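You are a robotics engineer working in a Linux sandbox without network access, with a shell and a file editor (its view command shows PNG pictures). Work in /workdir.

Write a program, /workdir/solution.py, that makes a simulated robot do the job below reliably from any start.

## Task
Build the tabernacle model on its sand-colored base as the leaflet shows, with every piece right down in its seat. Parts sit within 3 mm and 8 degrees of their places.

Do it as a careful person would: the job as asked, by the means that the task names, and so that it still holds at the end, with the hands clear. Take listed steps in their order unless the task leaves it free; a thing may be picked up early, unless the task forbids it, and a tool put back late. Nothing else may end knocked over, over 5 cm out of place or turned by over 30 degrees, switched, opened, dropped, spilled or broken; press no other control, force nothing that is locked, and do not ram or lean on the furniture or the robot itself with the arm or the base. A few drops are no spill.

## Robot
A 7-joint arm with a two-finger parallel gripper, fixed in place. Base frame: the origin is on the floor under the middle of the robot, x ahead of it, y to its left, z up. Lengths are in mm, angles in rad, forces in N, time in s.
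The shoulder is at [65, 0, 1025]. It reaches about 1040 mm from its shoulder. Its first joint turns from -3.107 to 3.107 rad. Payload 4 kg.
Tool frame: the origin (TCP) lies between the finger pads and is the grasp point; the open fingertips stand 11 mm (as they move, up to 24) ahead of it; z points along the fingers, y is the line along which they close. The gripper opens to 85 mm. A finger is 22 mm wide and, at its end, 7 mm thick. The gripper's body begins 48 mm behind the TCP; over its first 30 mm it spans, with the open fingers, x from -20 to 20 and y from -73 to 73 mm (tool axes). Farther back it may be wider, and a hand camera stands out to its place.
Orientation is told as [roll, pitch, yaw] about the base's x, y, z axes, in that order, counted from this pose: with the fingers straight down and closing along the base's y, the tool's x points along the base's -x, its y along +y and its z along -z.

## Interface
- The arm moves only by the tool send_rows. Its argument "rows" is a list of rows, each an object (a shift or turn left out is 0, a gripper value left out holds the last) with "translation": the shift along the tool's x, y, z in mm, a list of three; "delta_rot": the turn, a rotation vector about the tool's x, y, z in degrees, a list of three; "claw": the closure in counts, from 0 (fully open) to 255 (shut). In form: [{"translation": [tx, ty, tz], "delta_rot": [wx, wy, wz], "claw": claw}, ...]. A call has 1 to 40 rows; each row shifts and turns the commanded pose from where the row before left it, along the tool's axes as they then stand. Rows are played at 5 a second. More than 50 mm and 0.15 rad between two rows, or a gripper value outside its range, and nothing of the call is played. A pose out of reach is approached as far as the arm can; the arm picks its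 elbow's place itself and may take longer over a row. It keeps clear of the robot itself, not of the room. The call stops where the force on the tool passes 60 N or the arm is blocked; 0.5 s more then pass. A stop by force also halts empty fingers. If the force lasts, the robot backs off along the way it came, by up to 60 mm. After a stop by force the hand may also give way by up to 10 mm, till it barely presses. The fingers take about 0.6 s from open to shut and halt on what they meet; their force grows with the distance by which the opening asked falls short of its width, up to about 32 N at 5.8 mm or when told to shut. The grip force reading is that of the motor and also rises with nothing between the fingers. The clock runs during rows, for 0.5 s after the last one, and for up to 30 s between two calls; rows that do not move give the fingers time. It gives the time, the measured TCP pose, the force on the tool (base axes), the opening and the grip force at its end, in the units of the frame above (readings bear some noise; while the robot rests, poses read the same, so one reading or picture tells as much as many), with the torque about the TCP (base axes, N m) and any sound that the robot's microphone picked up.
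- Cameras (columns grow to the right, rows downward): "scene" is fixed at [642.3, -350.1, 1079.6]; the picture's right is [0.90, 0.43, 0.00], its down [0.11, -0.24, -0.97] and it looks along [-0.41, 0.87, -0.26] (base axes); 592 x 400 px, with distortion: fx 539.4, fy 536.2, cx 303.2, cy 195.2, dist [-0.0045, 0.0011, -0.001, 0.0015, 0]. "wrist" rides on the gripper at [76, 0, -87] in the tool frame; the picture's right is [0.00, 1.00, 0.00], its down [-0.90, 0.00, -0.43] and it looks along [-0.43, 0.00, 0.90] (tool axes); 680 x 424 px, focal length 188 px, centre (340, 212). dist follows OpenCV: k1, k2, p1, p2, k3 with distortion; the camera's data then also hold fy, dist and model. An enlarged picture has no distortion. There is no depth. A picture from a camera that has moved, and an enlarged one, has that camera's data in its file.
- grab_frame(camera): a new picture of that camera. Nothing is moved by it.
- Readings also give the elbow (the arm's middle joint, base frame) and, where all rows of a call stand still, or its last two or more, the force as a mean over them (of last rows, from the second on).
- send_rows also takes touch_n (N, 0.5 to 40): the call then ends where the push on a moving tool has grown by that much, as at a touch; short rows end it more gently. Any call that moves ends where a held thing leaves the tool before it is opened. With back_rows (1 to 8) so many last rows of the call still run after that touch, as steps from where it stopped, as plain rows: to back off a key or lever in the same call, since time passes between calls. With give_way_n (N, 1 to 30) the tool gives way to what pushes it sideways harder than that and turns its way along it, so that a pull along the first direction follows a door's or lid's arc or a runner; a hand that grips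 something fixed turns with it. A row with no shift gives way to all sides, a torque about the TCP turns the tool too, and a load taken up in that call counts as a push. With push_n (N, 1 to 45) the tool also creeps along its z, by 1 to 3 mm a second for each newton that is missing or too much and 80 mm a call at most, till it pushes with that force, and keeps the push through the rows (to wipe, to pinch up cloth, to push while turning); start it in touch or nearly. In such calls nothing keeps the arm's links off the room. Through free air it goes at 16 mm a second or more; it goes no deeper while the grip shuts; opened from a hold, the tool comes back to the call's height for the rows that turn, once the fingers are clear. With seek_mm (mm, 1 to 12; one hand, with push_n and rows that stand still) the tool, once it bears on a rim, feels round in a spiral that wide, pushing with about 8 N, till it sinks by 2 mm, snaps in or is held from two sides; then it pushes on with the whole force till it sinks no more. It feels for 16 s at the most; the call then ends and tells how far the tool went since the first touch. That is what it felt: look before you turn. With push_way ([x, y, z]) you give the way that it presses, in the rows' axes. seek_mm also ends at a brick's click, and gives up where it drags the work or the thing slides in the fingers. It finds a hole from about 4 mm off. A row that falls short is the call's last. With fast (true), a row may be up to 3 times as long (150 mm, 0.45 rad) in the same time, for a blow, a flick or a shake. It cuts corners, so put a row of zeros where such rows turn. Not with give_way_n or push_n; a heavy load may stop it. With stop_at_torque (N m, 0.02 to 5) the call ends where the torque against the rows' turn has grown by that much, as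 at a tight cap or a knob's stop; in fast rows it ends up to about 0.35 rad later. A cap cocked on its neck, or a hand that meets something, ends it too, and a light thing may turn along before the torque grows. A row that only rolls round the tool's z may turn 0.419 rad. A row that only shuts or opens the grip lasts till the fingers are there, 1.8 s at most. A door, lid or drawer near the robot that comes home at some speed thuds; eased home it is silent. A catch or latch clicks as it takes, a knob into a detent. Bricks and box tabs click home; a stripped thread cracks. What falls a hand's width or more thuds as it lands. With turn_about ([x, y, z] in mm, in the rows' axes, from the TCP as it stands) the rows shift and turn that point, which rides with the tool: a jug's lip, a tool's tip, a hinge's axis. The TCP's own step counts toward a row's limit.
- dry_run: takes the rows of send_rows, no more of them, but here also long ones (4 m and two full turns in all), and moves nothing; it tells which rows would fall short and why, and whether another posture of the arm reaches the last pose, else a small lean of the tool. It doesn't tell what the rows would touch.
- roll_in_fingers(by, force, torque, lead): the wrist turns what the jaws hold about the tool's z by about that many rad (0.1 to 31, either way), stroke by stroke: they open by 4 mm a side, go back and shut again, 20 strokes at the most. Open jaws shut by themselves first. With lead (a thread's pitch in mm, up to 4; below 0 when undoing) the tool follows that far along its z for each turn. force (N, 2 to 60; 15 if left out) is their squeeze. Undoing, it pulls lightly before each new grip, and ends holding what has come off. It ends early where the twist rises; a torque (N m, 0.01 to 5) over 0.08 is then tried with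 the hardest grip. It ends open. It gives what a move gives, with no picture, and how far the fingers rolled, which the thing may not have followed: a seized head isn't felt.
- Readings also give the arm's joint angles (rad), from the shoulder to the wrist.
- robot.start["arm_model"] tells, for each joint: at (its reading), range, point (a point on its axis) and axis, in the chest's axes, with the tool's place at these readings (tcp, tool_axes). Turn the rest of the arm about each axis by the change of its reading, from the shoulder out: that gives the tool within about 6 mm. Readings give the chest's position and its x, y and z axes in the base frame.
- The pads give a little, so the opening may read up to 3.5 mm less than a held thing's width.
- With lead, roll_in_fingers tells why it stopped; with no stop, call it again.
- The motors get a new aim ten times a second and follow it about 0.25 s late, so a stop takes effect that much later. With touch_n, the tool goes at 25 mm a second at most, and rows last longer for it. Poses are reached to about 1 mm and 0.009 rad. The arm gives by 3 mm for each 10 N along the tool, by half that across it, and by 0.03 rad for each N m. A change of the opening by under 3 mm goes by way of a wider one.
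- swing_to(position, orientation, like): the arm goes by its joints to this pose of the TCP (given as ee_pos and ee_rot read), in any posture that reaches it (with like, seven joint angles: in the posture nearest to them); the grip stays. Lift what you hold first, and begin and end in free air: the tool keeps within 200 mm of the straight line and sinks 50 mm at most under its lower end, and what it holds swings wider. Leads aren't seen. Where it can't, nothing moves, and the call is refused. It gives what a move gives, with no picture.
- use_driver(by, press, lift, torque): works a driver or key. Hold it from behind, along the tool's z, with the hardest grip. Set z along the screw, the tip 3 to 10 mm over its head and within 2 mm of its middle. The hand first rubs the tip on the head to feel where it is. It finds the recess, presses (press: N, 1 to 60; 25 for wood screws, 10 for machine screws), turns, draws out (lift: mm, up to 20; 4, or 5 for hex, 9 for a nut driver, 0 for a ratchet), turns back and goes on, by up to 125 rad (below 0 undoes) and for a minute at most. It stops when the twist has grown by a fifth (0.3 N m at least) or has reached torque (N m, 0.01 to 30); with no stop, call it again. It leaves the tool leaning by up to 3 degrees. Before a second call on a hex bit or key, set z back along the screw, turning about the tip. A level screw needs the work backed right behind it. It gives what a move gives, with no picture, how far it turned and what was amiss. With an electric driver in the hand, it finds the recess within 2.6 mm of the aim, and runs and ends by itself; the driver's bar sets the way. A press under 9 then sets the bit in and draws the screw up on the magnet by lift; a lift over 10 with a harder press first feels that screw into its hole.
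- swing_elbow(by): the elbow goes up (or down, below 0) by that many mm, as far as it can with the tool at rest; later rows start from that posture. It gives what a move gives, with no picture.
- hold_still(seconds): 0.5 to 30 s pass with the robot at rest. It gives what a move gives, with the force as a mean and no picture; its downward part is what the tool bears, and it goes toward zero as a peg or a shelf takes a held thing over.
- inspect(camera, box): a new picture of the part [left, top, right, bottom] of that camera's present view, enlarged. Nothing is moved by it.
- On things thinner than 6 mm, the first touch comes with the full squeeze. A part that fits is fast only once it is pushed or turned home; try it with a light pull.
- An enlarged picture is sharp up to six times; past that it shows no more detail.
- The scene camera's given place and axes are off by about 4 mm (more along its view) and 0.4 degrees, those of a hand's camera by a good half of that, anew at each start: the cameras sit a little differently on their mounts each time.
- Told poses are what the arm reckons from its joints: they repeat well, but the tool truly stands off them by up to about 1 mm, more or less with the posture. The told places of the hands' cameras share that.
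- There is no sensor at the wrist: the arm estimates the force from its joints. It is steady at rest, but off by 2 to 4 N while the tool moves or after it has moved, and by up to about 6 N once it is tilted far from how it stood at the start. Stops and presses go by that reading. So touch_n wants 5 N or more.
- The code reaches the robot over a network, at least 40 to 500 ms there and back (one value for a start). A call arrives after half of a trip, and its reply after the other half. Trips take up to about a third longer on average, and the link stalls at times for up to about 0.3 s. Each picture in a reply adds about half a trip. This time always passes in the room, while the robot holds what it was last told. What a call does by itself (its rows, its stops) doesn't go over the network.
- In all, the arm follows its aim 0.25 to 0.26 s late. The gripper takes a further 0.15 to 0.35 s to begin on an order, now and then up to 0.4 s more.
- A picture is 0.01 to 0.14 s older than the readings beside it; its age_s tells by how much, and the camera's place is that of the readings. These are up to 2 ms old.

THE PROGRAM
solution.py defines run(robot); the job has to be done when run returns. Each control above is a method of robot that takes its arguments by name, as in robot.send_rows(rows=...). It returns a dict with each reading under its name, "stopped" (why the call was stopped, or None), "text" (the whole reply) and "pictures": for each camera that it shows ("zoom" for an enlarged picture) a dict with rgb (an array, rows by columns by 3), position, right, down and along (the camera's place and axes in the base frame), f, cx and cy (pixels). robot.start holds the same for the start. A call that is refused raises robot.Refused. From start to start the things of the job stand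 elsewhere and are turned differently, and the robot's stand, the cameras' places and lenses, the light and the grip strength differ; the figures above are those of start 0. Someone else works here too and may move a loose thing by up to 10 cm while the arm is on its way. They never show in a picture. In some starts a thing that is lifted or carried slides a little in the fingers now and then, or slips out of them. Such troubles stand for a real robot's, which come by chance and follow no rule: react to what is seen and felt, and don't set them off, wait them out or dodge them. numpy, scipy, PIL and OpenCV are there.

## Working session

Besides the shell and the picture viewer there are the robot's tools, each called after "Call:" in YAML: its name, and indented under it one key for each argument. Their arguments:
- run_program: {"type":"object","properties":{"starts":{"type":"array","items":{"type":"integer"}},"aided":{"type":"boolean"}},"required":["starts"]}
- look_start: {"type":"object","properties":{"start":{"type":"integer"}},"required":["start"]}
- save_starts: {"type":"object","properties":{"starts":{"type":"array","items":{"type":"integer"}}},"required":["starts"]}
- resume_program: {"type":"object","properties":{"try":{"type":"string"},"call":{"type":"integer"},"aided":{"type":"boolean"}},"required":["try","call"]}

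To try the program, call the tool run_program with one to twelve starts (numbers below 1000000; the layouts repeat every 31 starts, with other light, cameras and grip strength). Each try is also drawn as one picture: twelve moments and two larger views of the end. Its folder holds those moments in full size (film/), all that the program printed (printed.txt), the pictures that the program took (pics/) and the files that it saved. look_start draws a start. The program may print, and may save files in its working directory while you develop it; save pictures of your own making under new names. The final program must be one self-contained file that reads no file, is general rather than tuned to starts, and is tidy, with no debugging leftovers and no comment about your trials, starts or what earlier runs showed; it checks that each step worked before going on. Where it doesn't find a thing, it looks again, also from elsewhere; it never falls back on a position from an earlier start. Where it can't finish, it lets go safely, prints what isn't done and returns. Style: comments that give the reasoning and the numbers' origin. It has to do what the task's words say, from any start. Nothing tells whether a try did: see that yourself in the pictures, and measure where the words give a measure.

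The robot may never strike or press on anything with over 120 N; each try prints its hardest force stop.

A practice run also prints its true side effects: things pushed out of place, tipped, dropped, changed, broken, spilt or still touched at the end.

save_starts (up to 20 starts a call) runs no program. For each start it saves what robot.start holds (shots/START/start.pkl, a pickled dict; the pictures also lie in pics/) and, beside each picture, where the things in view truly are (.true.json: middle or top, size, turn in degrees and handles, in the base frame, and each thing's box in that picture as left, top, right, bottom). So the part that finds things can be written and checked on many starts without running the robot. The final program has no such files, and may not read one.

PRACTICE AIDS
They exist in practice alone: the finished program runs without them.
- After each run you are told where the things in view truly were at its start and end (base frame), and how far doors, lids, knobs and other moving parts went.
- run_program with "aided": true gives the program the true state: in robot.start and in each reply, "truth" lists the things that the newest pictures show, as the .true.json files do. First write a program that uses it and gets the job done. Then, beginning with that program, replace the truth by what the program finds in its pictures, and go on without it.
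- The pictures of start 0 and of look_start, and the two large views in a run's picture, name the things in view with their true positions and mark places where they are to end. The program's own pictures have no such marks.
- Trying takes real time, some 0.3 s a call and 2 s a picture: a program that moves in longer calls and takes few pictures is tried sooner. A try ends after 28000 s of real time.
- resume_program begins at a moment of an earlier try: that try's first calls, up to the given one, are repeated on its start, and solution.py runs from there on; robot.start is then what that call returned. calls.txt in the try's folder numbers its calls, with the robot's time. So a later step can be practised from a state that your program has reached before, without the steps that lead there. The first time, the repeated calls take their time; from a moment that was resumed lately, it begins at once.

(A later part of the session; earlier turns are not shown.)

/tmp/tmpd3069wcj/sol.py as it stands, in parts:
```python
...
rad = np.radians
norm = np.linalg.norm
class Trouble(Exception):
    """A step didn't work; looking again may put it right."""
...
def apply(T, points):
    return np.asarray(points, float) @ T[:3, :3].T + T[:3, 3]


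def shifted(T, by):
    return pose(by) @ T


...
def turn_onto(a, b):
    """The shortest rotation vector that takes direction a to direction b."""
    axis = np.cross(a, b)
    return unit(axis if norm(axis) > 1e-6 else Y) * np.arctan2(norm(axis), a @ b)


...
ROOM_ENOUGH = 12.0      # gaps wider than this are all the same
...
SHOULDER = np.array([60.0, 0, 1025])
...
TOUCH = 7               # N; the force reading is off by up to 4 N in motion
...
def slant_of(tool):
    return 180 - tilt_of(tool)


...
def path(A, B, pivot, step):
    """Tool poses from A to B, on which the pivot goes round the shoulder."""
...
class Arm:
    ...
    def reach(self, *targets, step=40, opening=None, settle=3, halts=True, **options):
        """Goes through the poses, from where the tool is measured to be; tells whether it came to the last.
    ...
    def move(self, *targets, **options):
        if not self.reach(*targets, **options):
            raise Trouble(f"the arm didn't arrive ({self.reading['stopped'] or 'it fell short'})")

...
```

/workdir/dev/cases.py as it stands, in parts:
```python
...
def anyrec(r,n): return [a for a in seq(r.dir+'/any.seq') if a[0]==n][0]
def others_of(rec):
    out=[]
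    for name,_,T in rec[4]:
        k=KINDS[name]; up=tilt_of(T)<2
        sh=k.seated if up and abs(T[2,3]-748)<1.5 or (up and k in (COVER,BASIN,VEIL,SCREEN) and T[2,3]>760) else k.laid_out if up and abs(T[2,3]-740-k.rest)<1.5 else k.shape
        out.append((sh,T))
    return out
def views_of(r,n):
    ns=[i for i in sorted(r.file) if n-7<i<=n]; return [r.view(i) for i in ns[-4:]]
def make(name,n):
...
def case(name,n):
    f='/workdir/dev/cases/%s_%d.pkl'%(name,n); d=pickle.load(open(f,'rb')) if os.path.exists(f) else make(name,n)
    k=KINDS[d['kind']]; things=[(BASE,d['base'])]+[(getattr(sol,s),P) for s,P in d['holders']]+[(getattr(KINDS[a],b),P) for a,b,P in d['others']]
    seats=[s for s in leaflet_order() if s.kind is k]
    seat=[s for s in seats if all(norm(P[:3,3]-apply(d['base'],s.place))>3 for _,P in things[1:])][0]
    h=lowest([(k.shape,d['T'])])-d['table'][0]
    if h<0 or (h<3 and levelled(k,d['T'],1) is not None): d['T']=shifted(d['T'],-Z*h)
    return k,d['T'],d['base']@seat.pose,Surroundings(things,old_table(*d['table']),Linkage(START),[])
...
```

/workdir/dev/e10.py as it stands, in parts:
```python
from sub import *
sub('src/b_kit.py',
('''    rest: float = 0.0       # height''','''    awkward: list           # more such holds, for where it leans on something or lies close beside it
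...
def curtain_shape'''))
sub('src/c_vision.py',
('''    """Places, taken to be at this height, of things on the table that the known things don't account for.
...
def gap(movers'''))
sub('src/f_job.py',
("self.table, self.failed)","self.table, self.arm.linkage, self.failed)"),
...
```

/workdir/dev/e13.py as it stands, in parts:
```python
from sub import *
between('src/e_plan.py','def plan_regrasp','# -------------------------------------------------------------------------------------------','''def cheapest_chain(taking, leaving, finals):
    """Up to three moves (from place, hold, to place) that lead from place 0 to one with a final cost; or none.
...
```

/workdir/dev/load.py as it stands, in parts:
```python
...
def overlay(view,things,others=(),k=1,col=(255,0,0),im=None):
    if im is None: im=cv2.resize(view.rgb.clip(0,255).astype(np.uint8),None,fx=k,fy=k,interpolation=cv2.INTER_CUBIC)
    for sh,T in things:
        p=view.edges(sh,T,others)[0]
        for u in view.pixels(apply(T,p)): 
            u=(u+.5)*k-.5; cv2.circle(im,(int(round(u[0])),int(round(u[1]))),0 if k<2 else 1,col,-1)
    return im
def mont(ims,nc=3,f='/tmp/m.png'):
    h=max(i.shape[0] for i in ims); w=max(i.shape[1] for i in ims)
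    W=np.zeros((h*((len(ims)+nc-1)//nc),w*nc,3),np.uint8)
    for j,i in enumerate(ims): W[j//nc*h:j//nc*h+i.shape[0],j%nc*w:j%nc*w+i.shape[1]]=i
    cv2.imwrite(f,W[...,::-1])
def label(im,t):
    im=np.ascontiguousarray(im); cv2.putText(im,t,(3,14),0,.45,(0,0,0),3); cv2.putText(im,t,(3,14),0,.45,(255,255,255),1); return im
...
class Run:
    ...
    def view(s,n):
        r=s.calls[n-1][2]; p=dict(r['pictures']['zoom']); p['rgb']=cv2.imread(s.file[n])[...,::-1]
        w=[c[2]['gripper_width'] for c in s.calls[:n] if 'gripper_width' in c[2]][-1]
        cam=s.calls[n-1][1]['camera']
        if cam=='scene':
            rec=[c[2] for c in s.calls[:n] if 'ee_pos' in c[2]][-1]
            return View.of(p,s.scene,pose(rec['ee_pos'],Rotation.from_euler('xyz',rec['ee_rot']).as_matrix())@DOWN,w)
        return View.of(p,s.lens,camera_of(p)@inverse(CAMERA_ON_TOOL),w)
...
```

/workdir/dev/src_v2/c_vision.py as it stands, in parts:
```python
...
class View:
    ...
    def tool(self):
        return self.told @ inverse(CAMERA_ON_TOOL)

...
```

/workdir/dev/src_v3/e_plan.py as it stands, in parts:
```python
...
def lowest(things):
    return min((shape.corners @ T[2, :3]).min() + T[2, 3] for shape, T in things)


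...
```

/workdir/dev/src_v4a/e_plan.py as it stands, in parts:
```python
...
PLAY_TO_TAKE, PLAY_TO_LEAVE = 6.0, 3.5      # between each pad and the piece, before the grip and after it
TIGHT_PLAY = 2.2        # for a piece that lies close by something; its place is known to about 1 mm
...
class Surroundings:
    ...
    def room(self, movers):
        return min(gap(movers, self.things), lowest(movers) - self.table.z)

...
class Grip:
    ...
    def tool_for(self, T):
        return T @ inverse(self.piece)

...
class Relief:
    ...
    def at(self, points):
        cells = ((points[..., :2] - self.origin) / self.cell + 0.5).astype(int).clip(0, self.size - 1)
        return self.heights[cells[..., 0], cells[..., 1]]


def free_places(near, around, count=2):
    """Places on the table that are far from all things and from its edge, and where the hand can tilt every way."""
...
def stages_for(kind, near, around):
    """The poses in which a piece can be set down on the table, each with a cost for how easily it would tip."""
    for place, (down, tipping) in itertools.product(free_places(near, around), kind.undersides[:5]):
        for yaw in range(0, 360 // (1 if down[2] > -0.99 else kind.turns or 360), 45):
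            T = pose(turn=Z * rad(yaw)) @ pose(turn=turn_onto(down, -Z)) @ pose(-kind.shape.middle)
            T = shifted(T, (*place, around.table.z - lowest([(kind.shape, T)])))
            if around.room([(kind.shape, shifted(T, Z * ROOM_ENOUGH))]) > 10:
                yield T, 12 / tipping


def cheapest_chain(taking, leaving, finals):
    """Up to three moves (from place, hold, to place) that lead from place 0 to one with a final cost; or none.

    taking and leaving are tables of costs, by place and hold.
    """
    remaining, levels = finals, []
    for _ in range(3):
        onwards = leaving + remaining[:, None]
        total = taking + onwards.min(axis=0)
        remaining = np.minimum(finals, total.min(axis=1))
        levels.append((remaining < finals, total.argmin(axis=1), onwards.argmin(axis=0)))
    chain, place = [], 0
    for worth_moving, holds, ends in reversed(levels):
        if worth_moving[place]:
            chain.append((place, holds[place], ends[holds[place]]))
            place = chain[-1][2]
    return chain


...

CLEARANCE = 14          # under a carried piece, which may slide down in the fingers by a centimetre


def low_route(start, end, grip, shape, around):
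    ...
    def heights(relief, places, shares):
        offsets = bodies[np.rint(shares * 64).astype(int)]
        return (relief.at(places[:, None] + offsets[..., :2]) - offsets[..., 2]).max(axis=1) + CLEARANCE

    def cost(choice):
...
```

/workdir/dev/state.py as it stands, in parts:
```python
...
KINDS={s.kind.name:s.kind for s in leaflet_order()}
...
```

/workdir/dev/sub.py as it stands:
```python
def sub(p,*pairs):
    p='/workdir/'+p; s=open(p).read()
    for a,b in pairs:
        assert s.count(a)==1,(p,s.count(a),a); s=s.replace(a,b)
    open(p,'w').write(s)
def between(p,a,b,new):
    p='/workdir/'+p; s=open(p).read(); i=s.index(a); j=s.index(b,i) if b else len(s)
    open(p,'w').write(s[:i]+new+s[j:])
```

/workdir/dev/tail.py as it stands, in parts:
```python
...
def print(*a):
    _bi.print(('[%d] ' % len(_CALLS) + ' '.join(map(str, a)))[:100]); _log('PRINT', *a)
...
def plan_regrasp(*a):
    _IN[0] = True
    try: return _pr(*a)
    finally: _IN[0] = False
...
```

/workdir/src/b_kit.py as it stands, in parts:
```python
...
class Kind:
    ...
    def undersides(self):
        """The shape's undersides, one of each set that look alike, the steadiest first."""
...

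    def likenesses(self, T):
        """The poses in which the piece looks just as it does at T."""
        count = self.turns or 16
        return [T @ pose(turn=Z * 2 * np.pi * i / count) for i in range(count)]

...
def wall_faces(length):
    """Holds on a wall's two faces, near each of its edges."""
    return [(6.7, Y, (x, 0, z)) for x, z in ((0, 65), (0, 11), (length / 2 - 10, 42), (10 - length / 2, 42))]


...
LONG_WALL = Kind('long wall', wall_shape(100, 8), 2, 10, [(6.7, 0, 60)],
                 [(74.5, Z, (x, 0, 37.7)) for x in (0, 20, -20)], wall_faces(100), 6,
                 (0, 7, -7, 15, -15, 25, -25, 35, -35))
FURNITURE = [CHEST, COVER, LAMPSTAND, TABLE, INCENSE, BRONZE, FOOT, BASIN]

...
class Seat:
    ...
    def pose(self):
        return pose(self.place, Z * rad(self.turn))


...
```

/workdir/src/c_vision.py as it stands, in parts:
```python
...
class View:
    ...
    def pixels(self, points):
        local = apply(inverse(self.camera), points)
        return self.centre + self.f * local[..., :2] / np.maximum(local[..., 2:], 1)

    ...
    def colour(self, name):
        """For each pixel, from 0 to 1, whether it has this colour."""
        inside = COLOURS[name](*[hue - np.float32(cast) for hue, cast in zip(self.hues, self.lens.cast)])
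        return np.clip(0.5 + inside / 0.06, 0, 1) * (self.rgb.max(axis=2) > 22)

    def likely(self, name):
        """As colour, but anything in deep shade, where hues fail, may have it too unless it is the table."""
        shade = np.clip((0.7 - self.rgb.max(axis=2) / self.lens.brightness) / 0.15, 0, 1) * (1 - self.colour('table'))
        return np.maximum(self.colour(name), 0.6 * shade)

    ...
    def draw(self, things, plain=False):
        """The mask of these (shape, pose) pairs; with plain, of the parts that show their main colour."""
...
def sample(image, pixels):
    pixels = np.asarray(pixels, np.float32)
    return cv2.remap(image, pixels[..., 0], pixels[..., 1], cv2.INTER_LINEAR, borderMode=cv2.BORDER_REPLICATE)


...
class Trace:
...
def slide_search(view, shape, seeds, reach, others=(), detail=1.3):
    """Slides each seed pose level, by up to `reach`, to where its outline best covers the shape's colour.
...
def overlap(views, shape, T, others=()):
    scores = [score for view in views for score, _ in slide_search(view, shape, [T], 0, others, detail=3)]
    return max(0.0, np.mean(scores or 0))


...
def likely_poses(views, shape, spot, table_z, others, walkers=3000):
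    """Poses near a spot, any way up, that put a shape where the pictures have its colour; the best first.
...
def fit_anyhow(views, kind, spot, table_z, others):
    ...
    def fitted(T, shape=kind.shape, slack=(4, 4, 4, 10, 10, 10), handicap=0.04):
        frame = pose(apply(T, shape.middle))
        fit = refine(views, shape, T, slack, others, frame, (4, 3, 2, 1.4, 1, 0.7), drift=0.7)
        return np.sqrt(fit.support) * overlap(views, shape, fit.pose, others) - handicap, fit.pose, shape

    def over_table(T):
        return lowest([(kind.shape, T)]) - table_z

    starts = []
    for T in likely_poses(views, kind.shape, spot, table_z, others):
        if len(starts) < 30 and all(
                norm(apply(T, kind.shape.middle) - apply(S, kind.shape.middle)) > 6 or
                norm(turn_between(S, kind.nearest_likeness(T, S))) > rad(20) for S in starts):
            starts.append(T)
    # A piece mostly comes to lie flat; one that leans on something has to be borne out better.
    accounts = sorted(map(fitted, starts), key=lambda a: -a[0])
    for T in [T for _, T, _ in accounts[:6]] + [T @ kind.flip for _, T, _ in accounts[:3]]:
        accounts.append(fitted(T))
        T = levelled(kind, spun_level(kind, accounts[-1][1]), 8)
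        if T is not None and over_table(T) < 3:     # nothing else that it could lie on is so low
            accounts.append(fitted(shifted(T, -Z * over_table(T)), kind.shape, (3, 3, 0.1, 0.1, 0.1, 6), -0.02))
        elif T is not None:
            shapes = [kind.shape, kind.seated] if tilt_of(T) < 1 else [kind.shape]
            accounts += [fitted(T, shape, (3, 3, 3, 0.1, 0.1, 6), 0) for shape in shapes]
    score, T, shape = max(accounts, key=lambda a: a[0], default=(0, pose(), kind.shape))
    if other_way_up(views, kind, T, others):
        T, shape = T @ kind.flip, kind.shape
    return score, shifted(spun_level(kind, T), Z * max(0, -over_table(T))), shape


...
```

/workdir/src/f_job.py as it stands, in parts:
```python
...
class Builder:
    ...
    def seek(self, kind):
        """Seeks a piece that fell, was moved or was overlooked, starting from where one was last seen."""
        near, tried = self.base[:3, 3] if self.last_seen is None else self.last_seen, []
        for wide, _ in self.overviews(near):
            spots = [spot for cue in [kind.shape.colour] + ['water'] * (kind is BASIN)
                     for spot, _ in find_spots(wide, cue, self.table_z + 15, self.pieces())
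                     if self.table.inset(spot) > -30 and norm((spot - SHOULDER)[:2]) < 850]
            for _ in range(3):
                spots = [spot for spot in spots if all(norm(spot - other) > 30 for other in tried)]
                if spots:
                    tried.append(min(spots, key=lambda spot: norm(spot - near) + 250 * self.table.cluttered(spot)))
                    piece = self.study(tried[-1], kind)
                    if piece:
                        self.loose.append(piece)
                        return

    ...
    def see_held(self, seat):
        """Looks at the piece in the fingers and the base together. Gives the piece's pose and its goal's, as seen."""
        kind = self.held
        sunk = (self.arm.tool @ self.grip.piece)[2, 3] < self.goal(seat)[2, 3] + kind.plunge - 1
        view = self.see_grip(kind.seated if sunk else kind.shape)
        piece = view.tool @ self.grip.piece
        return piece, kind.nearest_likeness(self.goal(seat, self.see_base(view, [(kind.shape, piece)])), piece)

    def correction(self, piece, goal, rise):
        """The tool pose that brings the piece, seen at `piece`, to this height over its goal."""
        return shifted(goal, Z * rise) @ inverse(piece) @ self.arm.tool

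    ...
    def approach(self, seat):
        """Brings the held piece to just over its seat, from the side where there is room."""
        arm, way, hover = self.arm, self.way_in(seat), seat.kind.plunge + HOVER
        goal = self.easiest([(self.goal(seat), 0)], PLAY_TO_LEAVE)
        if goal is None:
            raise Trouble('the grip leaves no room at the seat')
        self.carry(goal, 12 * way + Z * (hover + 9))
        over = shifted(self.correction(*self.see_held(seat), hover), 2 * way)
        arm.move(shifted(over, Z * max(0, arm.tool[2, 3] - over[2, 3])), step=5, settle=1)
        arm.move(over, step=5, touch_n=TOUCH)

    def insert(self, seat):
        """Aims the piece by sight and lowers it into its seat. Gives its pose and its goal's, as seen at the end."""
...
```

```bash
cd /workdir && cp -r src dev/src_v4b && cat dev/sub.py dev/cases.py dev/state.py dev/t_any.py && cat dev/build.sh
```

```text
def sub(p,*pairs):
    p='/workdir/'+p; s=open(p).read()
    for a,b in pairs:
        assert s.count(a)==1,(p,s.count(a),a); s=s.replace(a,b)
    open(p,'w').write(s)
def between(p,a,b,new):
    p='/workdir/'+p; s=open(p).read(); i=s.index(a); j=s.index(b,i) if b else len(s)
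    open(p,'w').write(s[:i]+new+s[j:])
from state import *
import os
def anyrec(r,n): return [a for a in seq(r.dir+'/any.seq') if a[0]==n][0]
def others_of(rec):
    out=[]
    for name,_,T in rec[4]:
        k=KINDS[name]; up=tilt_of(T)<2
        sh=k.seated if up and abs(T[2,3]-748)<1.5 or (up and k in (COVER,BASIN,VEIL,SCREEN) and T[2,3]>760) else k.laid_out if up and abs(T[2,3]-740-k.rest)<1.5 else k.shape
        out.append((sh,T))
    return out
def views_of(r,n):
    ns=[i for i in sorted(r.file) if n-7<i<=n]; return [r.view(i) for i in ns[-4:]]
def make(name,n):
    r=Run(name); b=state(name); rec=anyrec(r,n); k=KINDS[rec[1]]; oth=others_of(rec); V=views_of(r,n)
    sc,T,sh=fit_anyhow(V,k,rec[2],rec[3],oth)
    H={id(WALL_RACK):'WALL_RACK',id(PILLAR_RACK):'PILLAR_RACK',id(BASIN_BLOCK):'BASIN_BLOCK'}
    def nm(s):
        for kk in KINDS.values():
            for a in ('shape','seated','laid_out'):
                if getattr(kk,a) is s: return kk.name,a
    d=dict(kind=k.name,T=T,score=sc,others=[(*nm(s),P) for s,P in oth],holders=[(H[id(s)],P) for s,P in b.holders.items()],base=b.base,table=(b.table.z,b.table.rim,b.table.clutter))
    os.makedirs('/workdir/dev/cases',exist_ok=True); pickle.dump(d,open('/workdir/dev/cases/%s_%d.pkl'%(name,n),'wb')); return d
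def old_table(z,rim,clutter):
    t=Table.__new__(Table); t.z,t.rim,t.clutter=z,rim,clutter; return t
def case(name,n):
    f='/workdir/dev/cases/%s_%d.pkl'%(name,n); d=pickle.load(open(f,'rb')) if os.path.exists(f) else make(name,n)
    k=KINDS[d['kind']]; things=[(BASE,d['base'])]+[(getattr(sol,s),P) for s,P in d['holders']]+[(getattr(KINDS[a],b),P) for a,b,P in d['others']]
    seats=[s for s in leaflet_order() if s.kind is k]
    seat=[s for s in seats if all(norm(P[:3,3]-apply(d['base'],s.place))>3 for _,P in things[1:])][0]
    h=lowest([(k.shape,d['T'])])-d['table'][0]
    if h<0 or (h<3 and levelled(k,d['T'],1) is not None): d['T']=shifted(d['T'],-Z*h)
    return k,d['T'],d['base']@seat.pose,Surroundings(things,old_table(*d['table']),Linkage(START),[])
CASES=[('018_start1',451),('018_start3',2448),('018_start5',386),('018_start5',684),('018_start5',729),('018_start6',393),('018_start6',1053),('018_start13',395),('018_start13',525),('018_start14',283),('018_start15',2153),('018_start15',2806)]
if __name__=='__main__':
    ims=[]
    for name,n in CASES:
        k,T,g,a=case(name,n); r=Run(name); v=views_of(r,n)[0]
        im=overlay(v,[(k.shape,T)]); ims.append(label(cv2.resize(im,(408,254),interpolation=cv2.INTER_AREA),'%s %d'%(name,n)))
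        print(name,n,k.name,six(T),'r %.0f'%norm(T[:2,3]-SHOULDER[:2]),'inset %.0f'%a.table.inset(T[:3,3]),flush=True)
    mont(ims,3)
from load import *
KINDS={s.kind.name:s.kind for s in leaflet_order()}
START=pickle.load(open(glob.glob('/workdir/shots/*/start.pkl')[0],'rb'))
def wides(r,end,first):
    out=[]
    for i in sorted(r.file):
        if i<end and r.calls[i-1][1]['box']==[0,0,340,212] and r.calls[i+2][1].get('box')==[340,212,680,424]:
            v=[r.view(i+k) for k in range(4)]; out.append(replace(v[0],rgb=np.vstack([np.hstack([v[0].rgb,v[1].rgb]),np.hstack([v[2].rgb,v[3].rgb])])))
    return out or [r.view(max(i for i in r.file if i<first and r.calls[i-1][1]['box'][2]-r.calls[i-1][1]['box'][0]>670))]
def state(name,upto=0):
    r=Run(name)
    class R: start=START
    b=Builder(R()); b.base=r.base; first=None
    for m in re.finditer(r'\[(\d+)\] FOUND (.*?) \[(.*?)\] (\S+)',r.log.split('PLAN')[0]):
        k=KINDS[m.group(2)]; b.add(Piece(k,pose([float(x) for x in m.group(3).split()],Z*rad(float(m.group(4)))),k.laid_out)); first=first or int(m.group(1))
    b.wides=wides(r,int(re.search(r'\[(\d+)\] PLAN',r.log).group(1)),first); b.table=Table(b.table_z,b.wides,b.things())
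    for s in b.seats[:upto]: do(b,s)
    return b
def do(b,s):
    p=min((p for p in b.loose if p.kind is s.kind),key=lambda p:norm(p.pose[:2,3]-SHOULDER[:2])); b.loose.remove(p); b.seated[s]=s.pose
def relief_image(b,routes=(),pts=()):
    around=b.surroundings(); r=Relief(around,b.base[:3,3],0); im=cv2.applyColorMap((r.heights*2.5).clip(0,255).astype(np.uint8),cv2.COLORMAP_VIRIDIS)[...,::-1].copy()
    g=r.origin+r.cell*np.moveaxis(np.indices(r.heights.shape),0,-1); im[around.table.inset(g)<0]=30
    im=cv2.resize(im,None,fx=2,fy=2,interpolation=0)
    px=lambda q:tuple(int(x) for x in (2*(q[:2]-r.origin)/r.cell)[::-1])
    for p in routes:
        for q in p: cv2.circle(im,px(q),1,(255,int(np.clip(255-3*(q[2]-b.table_z-19),0,255)),0),-1)
    for q in pts: cv2.circle(im,px(q),6,(255,255,255),1)
    return im[200:800,200:800][::-1,::-1]
from cases import *
k=0
for d in sorted(glob.glob('/workdir/runs/019_start*')):
    n=os.path.basename(d); r=Run(n); seen={}
    for rec in seq(d+'/any.seq'):
        m=re.search(r'\[%d\] ANYHOW .*? (0\.\d\d) mid \[(.*?)\] up \[(.*?)\]'%rec[0],r.log)
        if not m or float(m.group(1))<0.5: continue
        seen[rec[1]]=seen.get(rec[1],0)+1
        if seen[rec[1]]>2: continue
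        k+=1
        if k%2!=int(sys.argv[1]): continue
        kind=KINDS[rec[1]]; V=views_of(r,rec[0]); sc,T,sh=fit_anyhow(V,kind,rec[2],rec[3],others_of(rec))
        up=np.array([float(x) for x in m.group(3).split()]); mid=np.array([float(x) for x in m.group(2).split()])
        diff=norm(abs(up[:2])-abs(T[2,:2]))+abs(up[2]-T[2,2])>0.2 or norm(mid-apply(T,kind.shape.middle))>2.5
        print('DIFF' if diff else 'same',n,rec[0],rec[1],m.group(1),up,'-> %.2f'%sc,T[2,:3],flush=True)
#!/bin/bash
cd /workdir; cat src/[a-y]_*.py > solution.py
[ "$1" = final ] || cat dev/tail.py >> solution.py
python3 -m py_compile solution.py && wc -l solution.py
```

```bash
cd /workdir/dev && cat > /tmp/e1.py <<'EOF'
import sys; sys.path.insert(0,'/workdir/dev')
from sub import *
sub('src/f_job.py',
("""        over = shifted(self.correction(*self.see_held(seat), hover), 2 * way)
        arm.move(shifted(over, Z * max(0, arm.tool[2, 3] - over[2, 3])), step=5, settle=1)
        arm.move(over, step=5, touch_n=TOUCH)
""",
"""        for _ in range(3):
            over = shifted(self.correction(*self.see_held(seat), hover), 2 * way)
            arm.move(shifted(over, Z * max(0, arm.tool[2, 3] - over[2, 3])), step=5, settle=1)
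            if arm.reach(over, step=5, touch_n=TOUCH):
                return
            arm.move(shifted(arm.tool, Z * 4), step=4)      # it caught on a neighbour, and is aimed afresh
        raise Trouble("it doesn't get past its neighbours")
"""))
sub('src/e_plan.py',
("""CLEARANCE = 14          # under a carried piece, which may slide down in the fingers by a centimetre
""",
"""CLEARANCE = 14          # under a carried piece, which may slide down in the fingers by a centimetre
MARGIN = 7              # more over things, which unlike the table could be pushed or toppled
"""),
("""        return (relief.at(places[:, None] + offsets[..., :2]) - offsets[..., 2]).max(axis=1) + CLEARANCE
""",
"""        under = relief.at(places[:, None] + offsets[..., :2])
        return (under + MARGIN * (under > 0) - offsets[..., 2]).max(axis=1) + CLEARANCE
"""))
sub('src/b_kit.py',
("""                 [(74.5, Z, (x, 0, 37.7)) for x in (0, 20, -20)], wall_faces(100), 6,
""",
"""                 [(74.5, Z, (x, 0, 37.7)) for x in (0, 20, -20)],
                 wall_faces(100) + [(74.5, Z, (x, 0, 37.7)) for x in (30, -30)] + [(65, Z, (x, 0, 42.5)) for x in (48, -48)], 6,
"""))
sub('src/c_vision.py',
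("""            accounts.append(fitted(shifted(T, -Z * over_table(T)), kind.shape, (3, 3, 0.1, 0.1, 0.1, 6), -0.02))
""",
"""            T = shifted(T, -Z * over_table(T))
            # A wall's planks make it fit nearly as well a plank's width off; its outline tells.
            places = [T, *[P for _, P in slide_search(views[0], kind.shape, [T], 20, others)]]
            accounts += [fitted(P, kind.shape, (3, 3, 0.1, 0.1, 0.1, 6), -0.02) for P in places]
"""))
EOF
python3 /tmp/e1.py; cd /workdir; sed -i 's/^DROPS = .*/DROPS = None; DROP_SEED = 2; CAP = 4300/' dev/tail.py; dev/build.sh; cd dev; cat > /tmp/t1.py <<'EOF'
import sys; sys.path.insert(0,'/workdir/dev')
from cases import *
import time
ims=[]
for name,n in (('020_start68',413),('020_start68',420),('020_start44',463)):
    t=time.time()
    d=make(name,n); k,T,g,a=case(name,n); r=Run(name); v=views_of(r,n)[0]
    im=overlay(v,[(k.shape,T)]); ims.append(label(cv2.resize(im,(612,381),interpolation=cv2.INTER_AREA),'%s %d'%(name,n)))
    print(name,n,k.name,d['score'],six(T),'r %.0f'%norm(T[:2,3]-SHOULDER[:2]),time.time()-t,flush=True)
    for play in (PLAY_TO_TAKE,TIGHT_PLAY):
        p=plan_regrasp(k,T,g,a,play); print(play,p and (p.grip.width,p.grip.centre,slant_of(p.grip.tool_for(p.start))),time.time()-t)
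mont(ims,3)
EOF
python3 /tmp/t1.py
```

```text
2444 solution.py
020_start68 413 long wall 0.2247947863675798 [ 406.97  780.53  784.85 -108.02  -35.32  122.11] r 854 10.23394250869751
6.0 (6.7, array([35.  ,  0.  , 73.44]), np.float64(46.625793020120824)) 22.450794458389282
2.2 (6.7, array([35.  ,  0.  , 73.44]), np.float64(46.625793020120824)) 34.09911561012268
020_start68 420 long wall 0.6357325652587157 [344.13 721.01 743.31 -89.83  -4.85   5.14] r 775 11.22422480583191
6.0 (74.5, array([24.67, -9.51, 37.7 ]), np.float64(29.81726290531077)) 19.115888118743896
2.2 (74.5, array([24.67, -9.51, 37.7 ]), np.float64(29.81726290531077)) 26.00087809562683
020_start44 463 long wall 0.5354557887468393 [ 431.8   514.8   763.61 -100.94   33.44  -26.18] r 635 11.285724401473999
6.0 (74.5, array([28.8, -5.9, 37.7]), np.float64(14.94107585280247)) 17.139787197113037
2.2 (74.5, array([28.8, -5.9, 37.7]), np.float64(14.94107585280247)) 22.868767261505127
```

View /tmp/m.png

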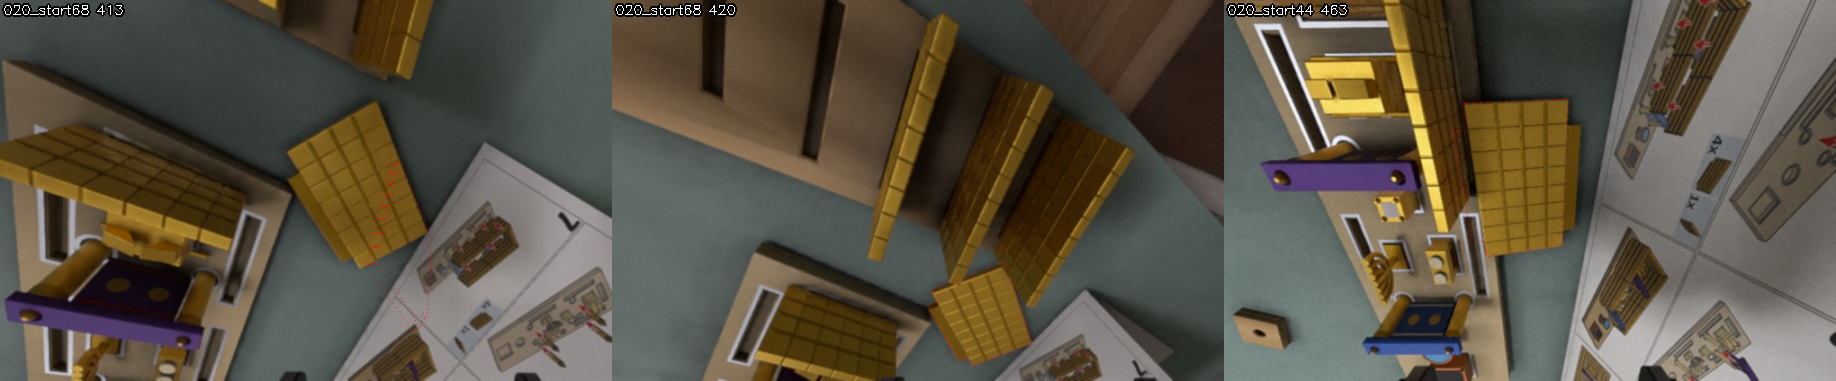

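```bash
cd /workdir/dev && grep -n "ANYHOW\|TRUE long\|PRINT\|INJECT" ../runs/020_start68/log.txt | tail -40; grep -n "ANYHOW\|TRUE long\|PRINT\|INJECT" ../runs/020_start44/log.txt | tail -30
```

```text
730:[594] ANYHOW long wall 0.26 mid [357.59 772.94 788.12] up [0.87 0.48 0.11] spot [338.15 743.62 754.81] t10.8
734:[601] ANYHOW long wall 0.23 mid [349.   761.38 750.64] up [-0.09 -0.99  0.08] spot [364.56 758.6  754.81] t9.6
738:[608] ANYHOW long wall 0.27 mid [209.45 824.3  809.67] up [ 0.63 -0.18 -0.75] spot [317.92 766.07 754.81] t9.9
745:[622] ANYHOW long wall 0.00 mid [  0.     0.   777.06] up [0. 0. 1.] spot [512.38 410.15 754.81] t0.5
749:[629] ANYHOW long wall 0.00 mid [  0.     0.   777.06] up [0. 0. 1.] spot [585.21 465.4  754.81] t0.5
753:[636] ANYHOW long wall 0.00 mid [  0.     0.   777.06] up [0. 0. 1.] spot [490.48 354.7  754.81] t0.5
758:[648] ANYHOW long wall 0.39 mid [340.22 769.47 743.19] up [ 0. -1.  0.] spot [350.06 640.85 754.81] t8.2
762:[655] ANYHOW long wall 0.02 mid [691.68 273.36 796.44] up [-0.98  0.11  0.15] spot [688.5  332.24 754.81] t9.8
766:[662] ANYHOW long wall 0.09 mid [576.22 175.75 753.38] up [-0. -1. -0.] spot [647.95 290.71 754.81] t7.3
773:[676] ANYHOW long wall 0.03 mid [179.04 719.16 833.05] up [ 0.6  -0.34  0.72] spot [ 68.26 618.1  754.81] t4.9
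777:[683] ANYHOW long wall 0.00 mid [  0.     0.   777.06] up [0. 0. 1.] spot [540.88 437.34 754.81] t0.5
781:[690] ANYHOW long wall 0.03 mid [509.84 431.64 798.81] up [ 0.86  0.31 -0.4 ] spot [470.56 382.72 754.81] t9.2
788:[704] ANYHOW long wall 0.13 mid [664.49 299.78 844.38] up [-0.54 -0.07 -0.84] spot [524.67 381.09 754.81] t6.4
792:[711] ANYHOW long wall 0.10 mid [468.72 764.85 840.39] up [ 0.26 -0.04  0.97] spot [557.74 655.15 754.81] t7.6
796:[718] ANYHOW long wall -0.02 mid [528.25 722.34 824.86] up [ 0.76  0.1  -0.64] spot [580.67 607.23 754.81] t8.4
801:[730] ANYHOW long wall 0.00 mid [  0.     0.   777.06] up [0. 0. 1.] spot [384.96 564.79 754.81] t0.7
805:[737] ANYHOW long wall -0.01 mid [913.29 253.17 839.69] up [ 0.77 -0.59 -0.25] spot [814.95 196.76 754.81] t8.0
809:[744] ANYHOW long wall 0.05 mid [856.99 133.29 743.17] up [ 0.  1. -0.] spot [765.43  95.85 754.81] t9.2
822:[753]   TRUE long wall [201. 778. 798.] -38.0 tilt 0
825:[754]   TRUE long wall [428. 581. 810.] -48.0 tilt 0
830:[757]   TRUE long wall [416. 581. 810.] -49.0 tilt 1
832:[758]   TRUE long wall [415. 581. 803.] -49.0 tilt 1
837:[761]   TRUE long wall [411. 581. 799.] -49.0 tilt 1
839:[762]   TRUE long wall [411. 582. 786.] -49.0 tilt 1
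854:[779] ANYHOW long wall 0.83 mid [340.89 758.75 743.24] up [ 0. -1.  0.] spot [366.27 741.93 754.81] t14.4
868:[785]   TRUE long wall [231. 816. 784.] -41.0 tilt 5
870:[786]   TRUE long wall [231. 816. 798.] -42.0 tilt 5
873:[787]   TRUE long wall [266. 588. 813.] -48.0 tilt 2
877:[790]   TRUE long wall [273. 595. 812.] -49.0 tilt 0
879:[791]   TRUE long wall [273. 596. 801.] -49.0 tilt 0
883:[794]   TRUE long wall [274. 597. 798.] -49.0 tilt 0
885:[795]   TRUE long wall [275. 597. 786.] -48.0 tilt 0
900:[800] PRINT long wall: there is no way to grip it
912:[819] ANYHOW long wall 0.40 mid [324.45 777.78 748.05] up [-0.  1.  0.] spot [301.16 672.56 754.81] t9.1
916:[826] ANYHOW long wall 0.78 mid [340.92 758.39 743.24] up [-0. -1.  0.] spot [319.17 735.19 754.81] t12.6
922:[826] PRINT long wall: there is no way to grip it
936:[847] ANYHOW long wall 0.47 mid [351.24 781.35 743.24] up [-0. -1. -0.] spot [323.39 673.28 754.81] t14.3
940:[854] ANYHOW long wall 0.64 mid [339.74 767.21 743.22] up [-0. -1. -0.] spot [318.43 735.33 754.81] t14.0
946:[854] PRINT long wall: there is no way to grip it
947:[854] PRINT GAVE UP long wall
615:[430]   TRUE long wall [395. 542. 799.] -37.0 tilt 1
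617:[431]   TRUE long wall [395. 543. 786.] -37.0 tilt 0
636:[442]   TRUE long wall [241. 614. 798.] -46.0 tilt 0
638:[442] INJECT long wall 28 36
640:[443]   TRUE long wall [241. 614. 807.] -46.0 tilt 0
642:[444]   TRUE long wall [459. 552. 753.] -37.0 tilt 74
646:[447] PRINT long wall: injected drop
655:[463] ANYHOW long wall 0.60 mid [459.06 550.95 752.41] up [0.01 0.97 0.25] spot [483.66 542.58 754.41] t10.9
670:[469]   TRUE long wall [270. 644. 798.] -45.0 tilt 0
673:[470]   TRUE long wall [494. 483. 817.] -37.0 tilt 0
677:[473]   TRUE long wall [480. 481. 818.] -37.0 tilt 0
679:[474]   TRUE long wall [478. 481. 801.] -37.0 tilt 0
683:[477]   TRUE long wall [477. 481. 798.] -37.0 tilt 0
685:[478]   TRUE long wall [477. 481. 786.] -37.0 tilt 0
709:[489]   TRUE long wall [300. 673. 798.] -45.0 tilt 0
712:[490]   TRUE long wall [334. 460. 809.] 143.0 tilt 0
718:[494]   TRUE long wall [338. 468. 810.] 143.0 tilt 0
720:[495]   TRUE long wall [339. 468. 802.] 142.0 tilt 1
724:[498]   TRUE long wall [340. 470. 799.] 143.0 tilt 0
726:[499]   TRUE long wall [340. 470. 786.] 142.0 tilt 0
742:[504] PRINT long wall: there is no way to grip it
756:[525] ANYHOW long wall 0.32 mid [460.17 542.54 782.78] up [ 0.76 -0.65 -0.03] spot [346.67 541.51 754.41] t8.4
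760:[532] ANYHOW long wall 0.42 mid [462.34 533.41 757.7 ] up [-0.03  0.98 -0.18] spot [378.06 546.6  754.41] t9.2
764:[539] ANYHOW long wall 0.60 mid [454.07 543.88 753.5 ] up [-0.01 -0.97 -0.26] spot [429.64 561.43 754.41] t10.2
770:[539] PRINT long wall: there is no way to grip it
782:[558] ANYHOW long wall 0.19 mid [426.59 557.93 777.94] up [-0.69  0.72 -0.04] spot [328.99 486.47 754.41] t8.1
786:[565] ANYHOW long wall 0.29 mid [455.05 544.4  788.1 ] up [ 0.78 -0.62 -0.06] spot [340.56 532.37 754.41] t8.3
790:[572] ANYHOW long wall 0.60 mid [454.25 543.98 753.68] up [-0.01 -0.96 -0.27] spot [429.96 561.61 754.41] t10.8
796:[572] PRINT long wall: there is no way to grip it
797:[572] PRINT GAVE UP long wall
```

```bash
cd /workdir/dev && grep -n "ANYHOW" ../runs/020_start68/log.txt | head -8; sed -n '/^def evidence/,/^def levelled/p' ../src/c_vision.py; cat > /tmp/t1.py <<'EOF'
import sys; sys.path.insert(0,'/workdir/dev')
from cases import *
import time
ims=[]
name,n='020_start68',413
r=Run(name); rec=anyrec(r,n); k=KINDS[rec[1]]; oth=others_of(rec); V=views_of(r,n)
print(rec[2])
d=pickle.load(open('/workdir/dev/cases/020_start68_420.pkl','rb')); T=d['T']
print(apply(T,k.shape.middle))
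for v in V:
    im=overlay(v,[(k.shape,T)]+oth); ims.append(label(cv2.resize(im,(612,381),interpolation=cv2.INTER_AREA),'%s %d'%(name,n)))
for v in V:
    ims.append(cv2.resize(np.uint8(np.dstack([v.colour('gold')*255,v.likely('gold')*255,v.draw(oth)*255])),(612,381)))
print([overlap([v],k.shape,T,oth) for v in V])
mont(ims,4)
EOF
python3 /tmp/t1.py
```

```text
599:[406] ANYHOW long wall 0.32 mid [216.65 820.37 830.99] up [-0.14 -0.36  0.92] spot [321.32 744.87 754.81] t11.1
603:[413] ANYHOW long wall 0.44 mid [354.01 760.1  743.24] up [-0.  1.  0.] spot [351.36 748.95 754.81] t11.9
607:[420] ANYHOW long wall 0.48 mid [352.64 759.93 743.18] up [ 0. -1.  0.] spot [233.2  769.88 754.81] t10.6
614:[434] ANYHOW long wall 0.00 mid [  0.     0.   777.06] up [0. 0. 1.] spot [536.06 428.51 754.81] t0.7
618:[441] ANYHOW long wall 0.00 mid [  0.     0.   777.06] up [0. 0. 1.] spot [585.98 466.27 754.81] t0.7
622:[448] ANYHOW long wall 0.00 mid [  0.     0.   777.06] up [0. 0. 1.] spot [524.98 380.57 754.81] t0.5
627:[460] ANYHOW long wall 0.06 mid [580.29 191.21 767.78] up [-0.06  0.84 -0.55] spot [688.72 332.2  754.81] t10.7
631:[467] ANYHOW long wall 0.10 mid [569.89 171.96 750.23] up [-0. -1.  0.] spot [648.2  290.76 754.81] t9.2
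def evidence(views, colour, points, others):
    """From -1 to 1, how far the pictures agree that a thing of this colour, not one of the others, is at each point."""
    votes = []
    for view in views:
        bare = np.maximum(view.colour('table'), view.colour('sand'))
        vote = np.where(view.draw([*view.hand, *others]), 0.3, np.maximum(view.likely(colour), 0.2) - 1.2 * bare)
        uv = view.pixels(points)
        votes.append(np.where(view.shows(uv), sample(np.float32(vote), uv), 0.3))
    return (np.min(votes, axis=0) + np.mean(votes, axis=0)) / 2


def likely_poses(views, shape, spot, table_z, others, walkers=3000):
    """Poses near a spot, any way up, that put a shape where the pictures have its colour; the best first.

    Many poses start at random and climb by chance steps, through a volume of evidence that is less and less blurred.
    """
    cell, half = 2.0, round(shape.radius / 2 + 22)
    origin = np.array([*spot[:2] - half * cell, table_z - 3 * cell])
    grid = origin + cell * np.moveaxis(np.indices((2 * half, 2 * half, 64)), 0, -1)
    volume = evidence(views, shape.colour, grid.reshape(-1, 64, 3), others).reshape(grid.shape[:3])
    volume[grid[..., 2] < table_z - 1] = -1
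    seeds = grid[volume > 0.5]
    if len(seeds) < 20:
        return []
    chance = np.random.default_rng(0)
    surface = chance.dirichlet(np.full(3, 0.5), 2000)[:, None] @ chance.choice(shape.points, (2000, 3))
    surface = surface[np.min([s.depth(surface[:, 0]) for s in shape.solids], axis=0) < 0, 0]
    marks = np.r_[chance.choice(surface, 40), chance.choice(shape.points, 60)] - shape.middle
    places, turns = chance.choice(seeds, walkers), Rotation.random(walkers, chance).as_matrix()

    def rate(field, places, turns):
        cells = np.rint((marks @ turns.transpose(0, 2, 1) + places[:, None] - origin) / cell).astype(int)
        return field.ravel()[np.ravel_multi_index(np.moveaxis(cells, -1, 0), field.shape, 'clip')].mean(axis=1)

    for blur in (5, 2.5, 1):
        field = gaussian_filter(volume, blur / cell)
        scores = rate(field, places, turns)
        for _ in range(40):
            stride = blur * chance.exponential(size=(walkers, 1))
            tried = (places + stride * chance.normal(size=(walkers, 3)) / 2,
                     Rotation.from_rotvec(stride * chance.normal(size=(walkers, 3)) / shape.radius).as_matrix() @ turns)
            new = rate(field, *tried)
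            better = new > scores
            places[better], turns[better], scores[better] = tried[0][better], tried[1][better], new[better]
    return [pose(places[i], turns[i]) @ pose(-shape.middle) for i in np.argsort(-scores)[:walkers // 3]]


def levelled(kind, T, limit):
[351.36 748.95 754.81]
[339.95 758.53 743.36]
[np.float64(0.9592339779034319), np.float64(0.9484629862967104), np.float64(0.9774199641316802), np.float64(0.0016252247408050941)]
```

View /tmp/m.png

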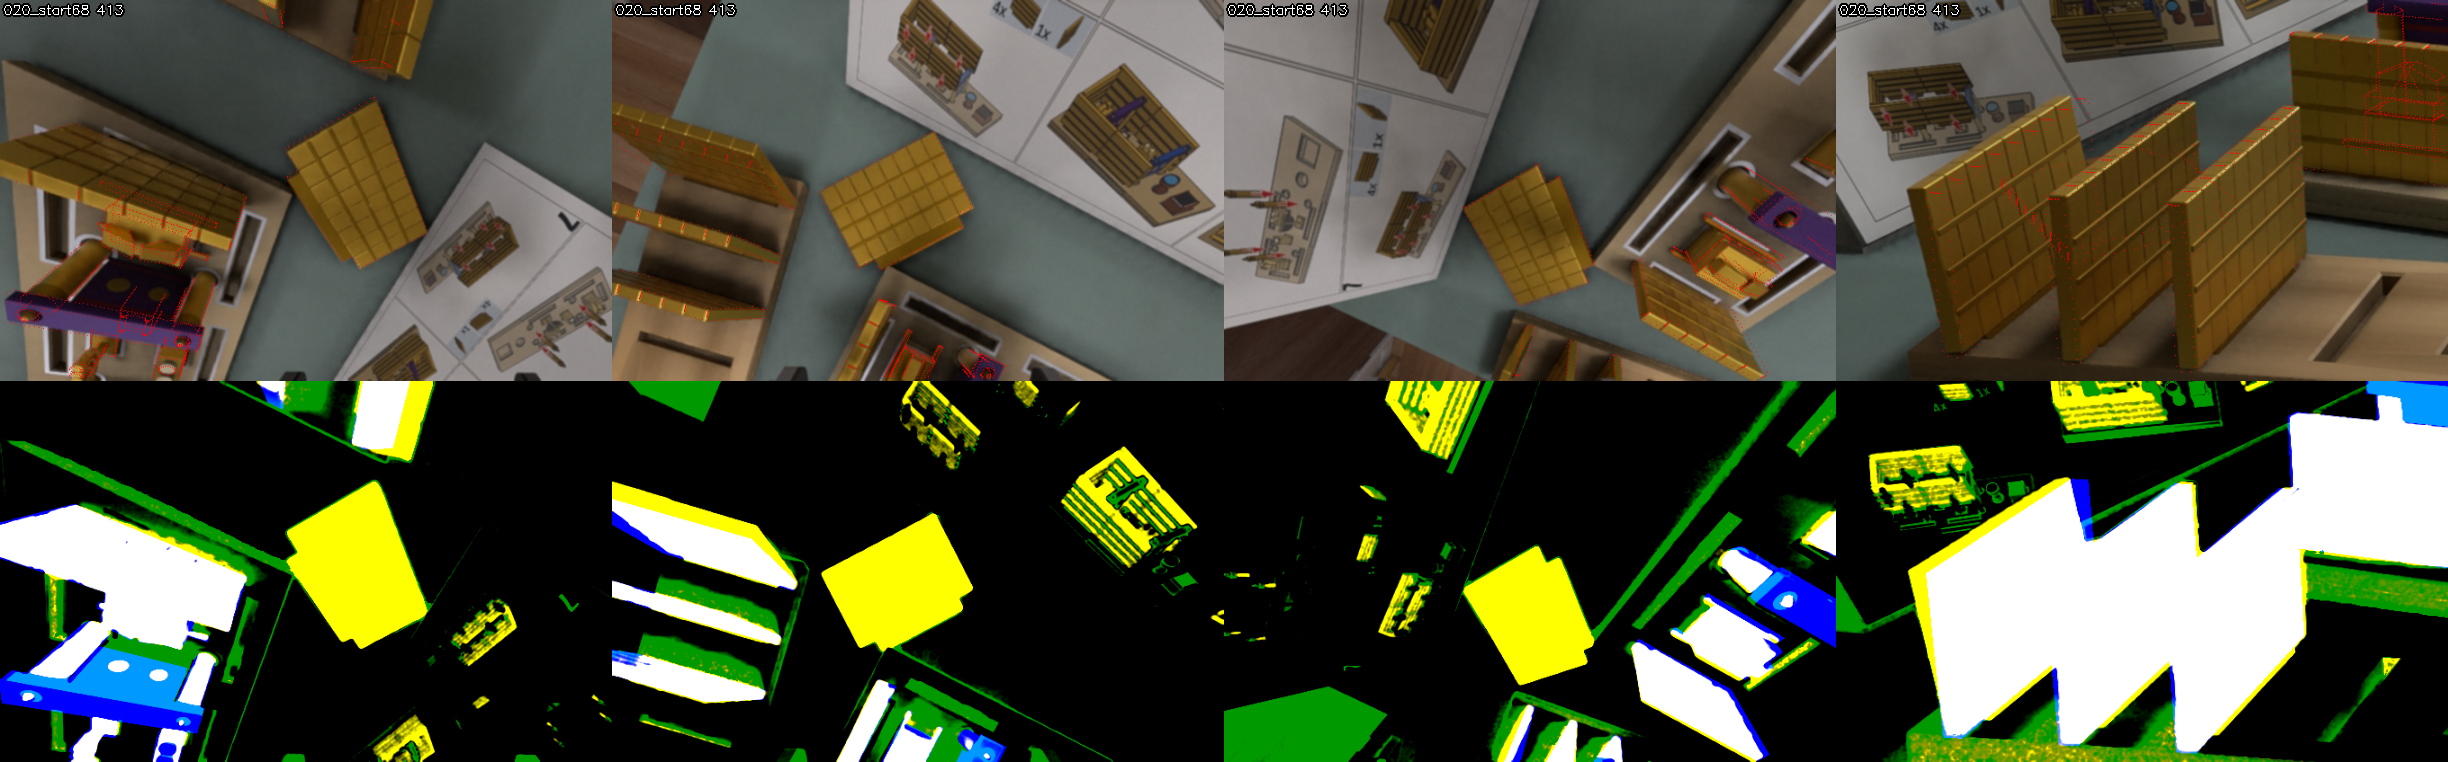

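```bash
cd /workdir/dev && cat > /tmp/e1.py <<'EOF'
import sys; sys.path.insert(0,'/workdir/dev')
from sub import *
sub('src/c_vision.py',
("""    starts = []
    for T in likely_poses(views, kind.shape, spot, table_z, others):
""",
"""    # A view in which other things cover the spot would only count against the right account.
    patch = spot + 0.6 * kind.shape.radius * np.array(list(itertools.product((-1, 0, 1), (-1, 0, 1), [0])))
    clear = [1 - sample(np.float32(view.draw(others)), view.pixels(patch)).mean() for view in views]
    views = [view for view, share in zip(views, clear) if share >= 0.35 * max(clear)]
    starts = []
    for T in likely_poses(views, kind.shape, spot, table_z, others):
"""))
EOF
python3 /tmp/e1.py; ./build.sh; sed -n 141,148p ../src/c_vision.py; cat > /tmp/t1.py <<'EOF'
import sys; sys.path.insert(0,'/workdir/dev')
from cases import *
import time
ims=[]
for name,n in (('020_start68',406),('020_start68',413),('020_start68',420),('020_start68',594),('020_start68',601),('020_start68',648),('020_start44',463),('020_start44',532),('020_start44',539))[int(sys.argv[1])::2]:
    t=time.time()
    d=make(name,n); k,T,g,a=case(name,n); r=Run(name); v=views_of(r,n)[0]
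    print(name,n,k.name,'%.2f'%d['score'],apply(T,k.shape.middle),T[2,:3],'r %.0f'%norm(T[:2,3]-SHOULDER[:2]),time.time()-t,flush=True)
EOF
python3 /tmp/t1.py 0 & python3 /tmp/t1.py 1; wait
```

```text
2448 solution.py
def sample(image, pixels):
    pixels = np.asarray(pixels, np.float32)
    return cv2.remap(image, pixels[..., 0], pixels[..., 1], cv2.INTER_LINEAR, borderMode=cv2.BORDER_REPLICATE)


def grown(mask, pixels):
    return cv2.dilate(mask, cv2.getStructuringElement(cv2.MORPH_ELLIPSE, (2 * pixels + 1,) * 2))

020_start68 413 long wall 0.45 [351.72 761.77 760.59] [-0.05  0.91 -0.41] r 785 7.503026008605957
020_start68 406 long wall 0.85 [340.88 758.8  743.26] [0. 1. 0.] r 775 9.104037046432495
020_start68 594 long wall 0.48 [351.1  760.59 758.61] [-0.01  0.94 -0.33] r 783 7.708559036254883
020_start68 420 long wall 0.84 [339.94 758.53 743.35] [0. 1. 0.] r 775 8.119056701660156
020_start68 648 long wall 0.43 [351.66 782.26 743.17] [0. 1. 0.] r 819 6.575501441955566
020_start68 601 long wall 0.27 [375.95 769.91 792.31] [-0.8  -0.52 -0.28] r 847 7.778314828872681
020_start44 532 long wall 0.61 [455.7  540.08 766.68] [ 0.05  0.92 -0.39] r 635 6.891819000244141
020_start44 463 long wall 0.50 [449.05 559.24 755.55] [-0.05 -0.96 -0.28] r 645 7.939584255218506
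020_start44 539 long wall 0.81 [454.08 543.86 753.46] [ 0.01  0.97 -0.26] r 635 7.840357542037964
```

```bash
cd /workdir/dev && cat > /tmp/e1.py <<'EOF'
import sys; sys.path.insert(0,'/workdir/dev')
from sub import *
sub('src/b_kit.py',
("""    def likenesses(self, T):
""",
"""    def at_rest(self, place, step):
        \"\"\"The poses in which it can lie on a level place, turned in steps of degrees; each with its tipping angle.\"\"\"
        for down, tipping in self.undersides[:5]:
            for yaw in range(0, 360 // (1 if down[2] > -0.99 else self.turns or 360), step):
                T = pose(turn=Z * rad(yaw)) @ pose(turn=turn_onto(down, -Z)) @ pose(-self.shape.middle)
                yield shifted(T, place - Z * lowest([(self.shape, T)])), tipping

    def likenesses(self, T):
"""))
between('src/e_plan.py',"    for place, (down, tipping) in itertools.product(free_places","def cheapest_chain",
"""    for place in free_places(near, around):
        for T, tipping in kind.at_rest(np.r_[place, around.table.z], 45):
            if around.room([(kind.shape, shifted(T, Z * ROOM_ENOUGH))]) > 10:
                yield T, 12 / tipping


""")
sub('src/c_vision.py',
("""            T = shifted(T, -Z * over_table(T))
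            # A wall's planks make it fit nearly as well a plank's width off; its outline tells.
            places = [T, *[P for _, P in slide_search(views[0], kind.shape, [T], 20, others)]]
            accounts += [fitted(P, kind.shape, (3, 3, 0.1, 0.1, 0.1, 6), -0.02) for P in places]
""",
"""            accounts.append(fitted_flat(shifted(T, -Z * over_table(T))))
"""),
("""    def over_table(T):
""","""    def fitted_flat(T):     # a piece mostly comes to lie so; one that leans on something has to be borne out better
        return fitted(T, kind.shape, (3, 3, 0.1, 0.1, 0.1, 6), -0.02)

    def over_table(T):
"""),
("""    # A piece mostly comes to lie flat; one that leans on something has to be borne out better.
    accounts = sorted(map(fitted, starts), key=lambda a: -a[0])
""",
"""    lying = [T for T, _ in kind.at_rest(np.r_[spot[:2], table_z], 10)]
    lying = [T for view in views[:3] for score, T in slide_search(view, kind.shape, lying, 45, others, 0.8)[:3] if score > 0.6]
    accounts = sorted([*map(fitted, starts + lying), *map(fitted_flat, lying)], key=lambda a: -a[0])
"""))
EOF
python3 /tmp/e1.py; ./build.sh; python3 /tmp/t1.py 0 & python3 /tmp/t1.py 1; wait
```

```text
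2454 solution.py
020_start68 406 long wall 0.85 [340.88 758.8  743.26] [0. 1. 0.] r 775 12.709259271621704
020_start68 413 long wall 0.83 [340.84 758.78 743.25] [-0.  1.  0.] r 775 13.764062643051147
020_start68 420 long wall 0.84 [339.95 758.53 743.35] [-0. -1.  0.] r 775 12.369908332824707
020_start68 594 long wall 0.84 [340.7  758.93 743.24] [0. 1. 0.] r 776 14.506823062896729
020_start68 601 long wall 0.83 [341.01 758.8  743.24] [-0.  1.  0.] r 776 13.791143894195557
020_start68 648 long wall 0.43 [351.66 782.26 743.17] [0. 1. 0.] r 819 12.226531982421875
020_start44 463 long wall 0.78 [459.08 550.94 752.4 ] [0.01 0.97 0.25] r 717 12.712641477584839
020_start44 532 long wall 0.61 [455.7  540.08 766.68] [ 0.05  0.92 -0.39] r 635 11.434255361557007
020_start44 539 long wall 0.81 [454.08 543.86 753.46] [ 0.01  0.97 -0.26] r 635 12.54305648803711
```

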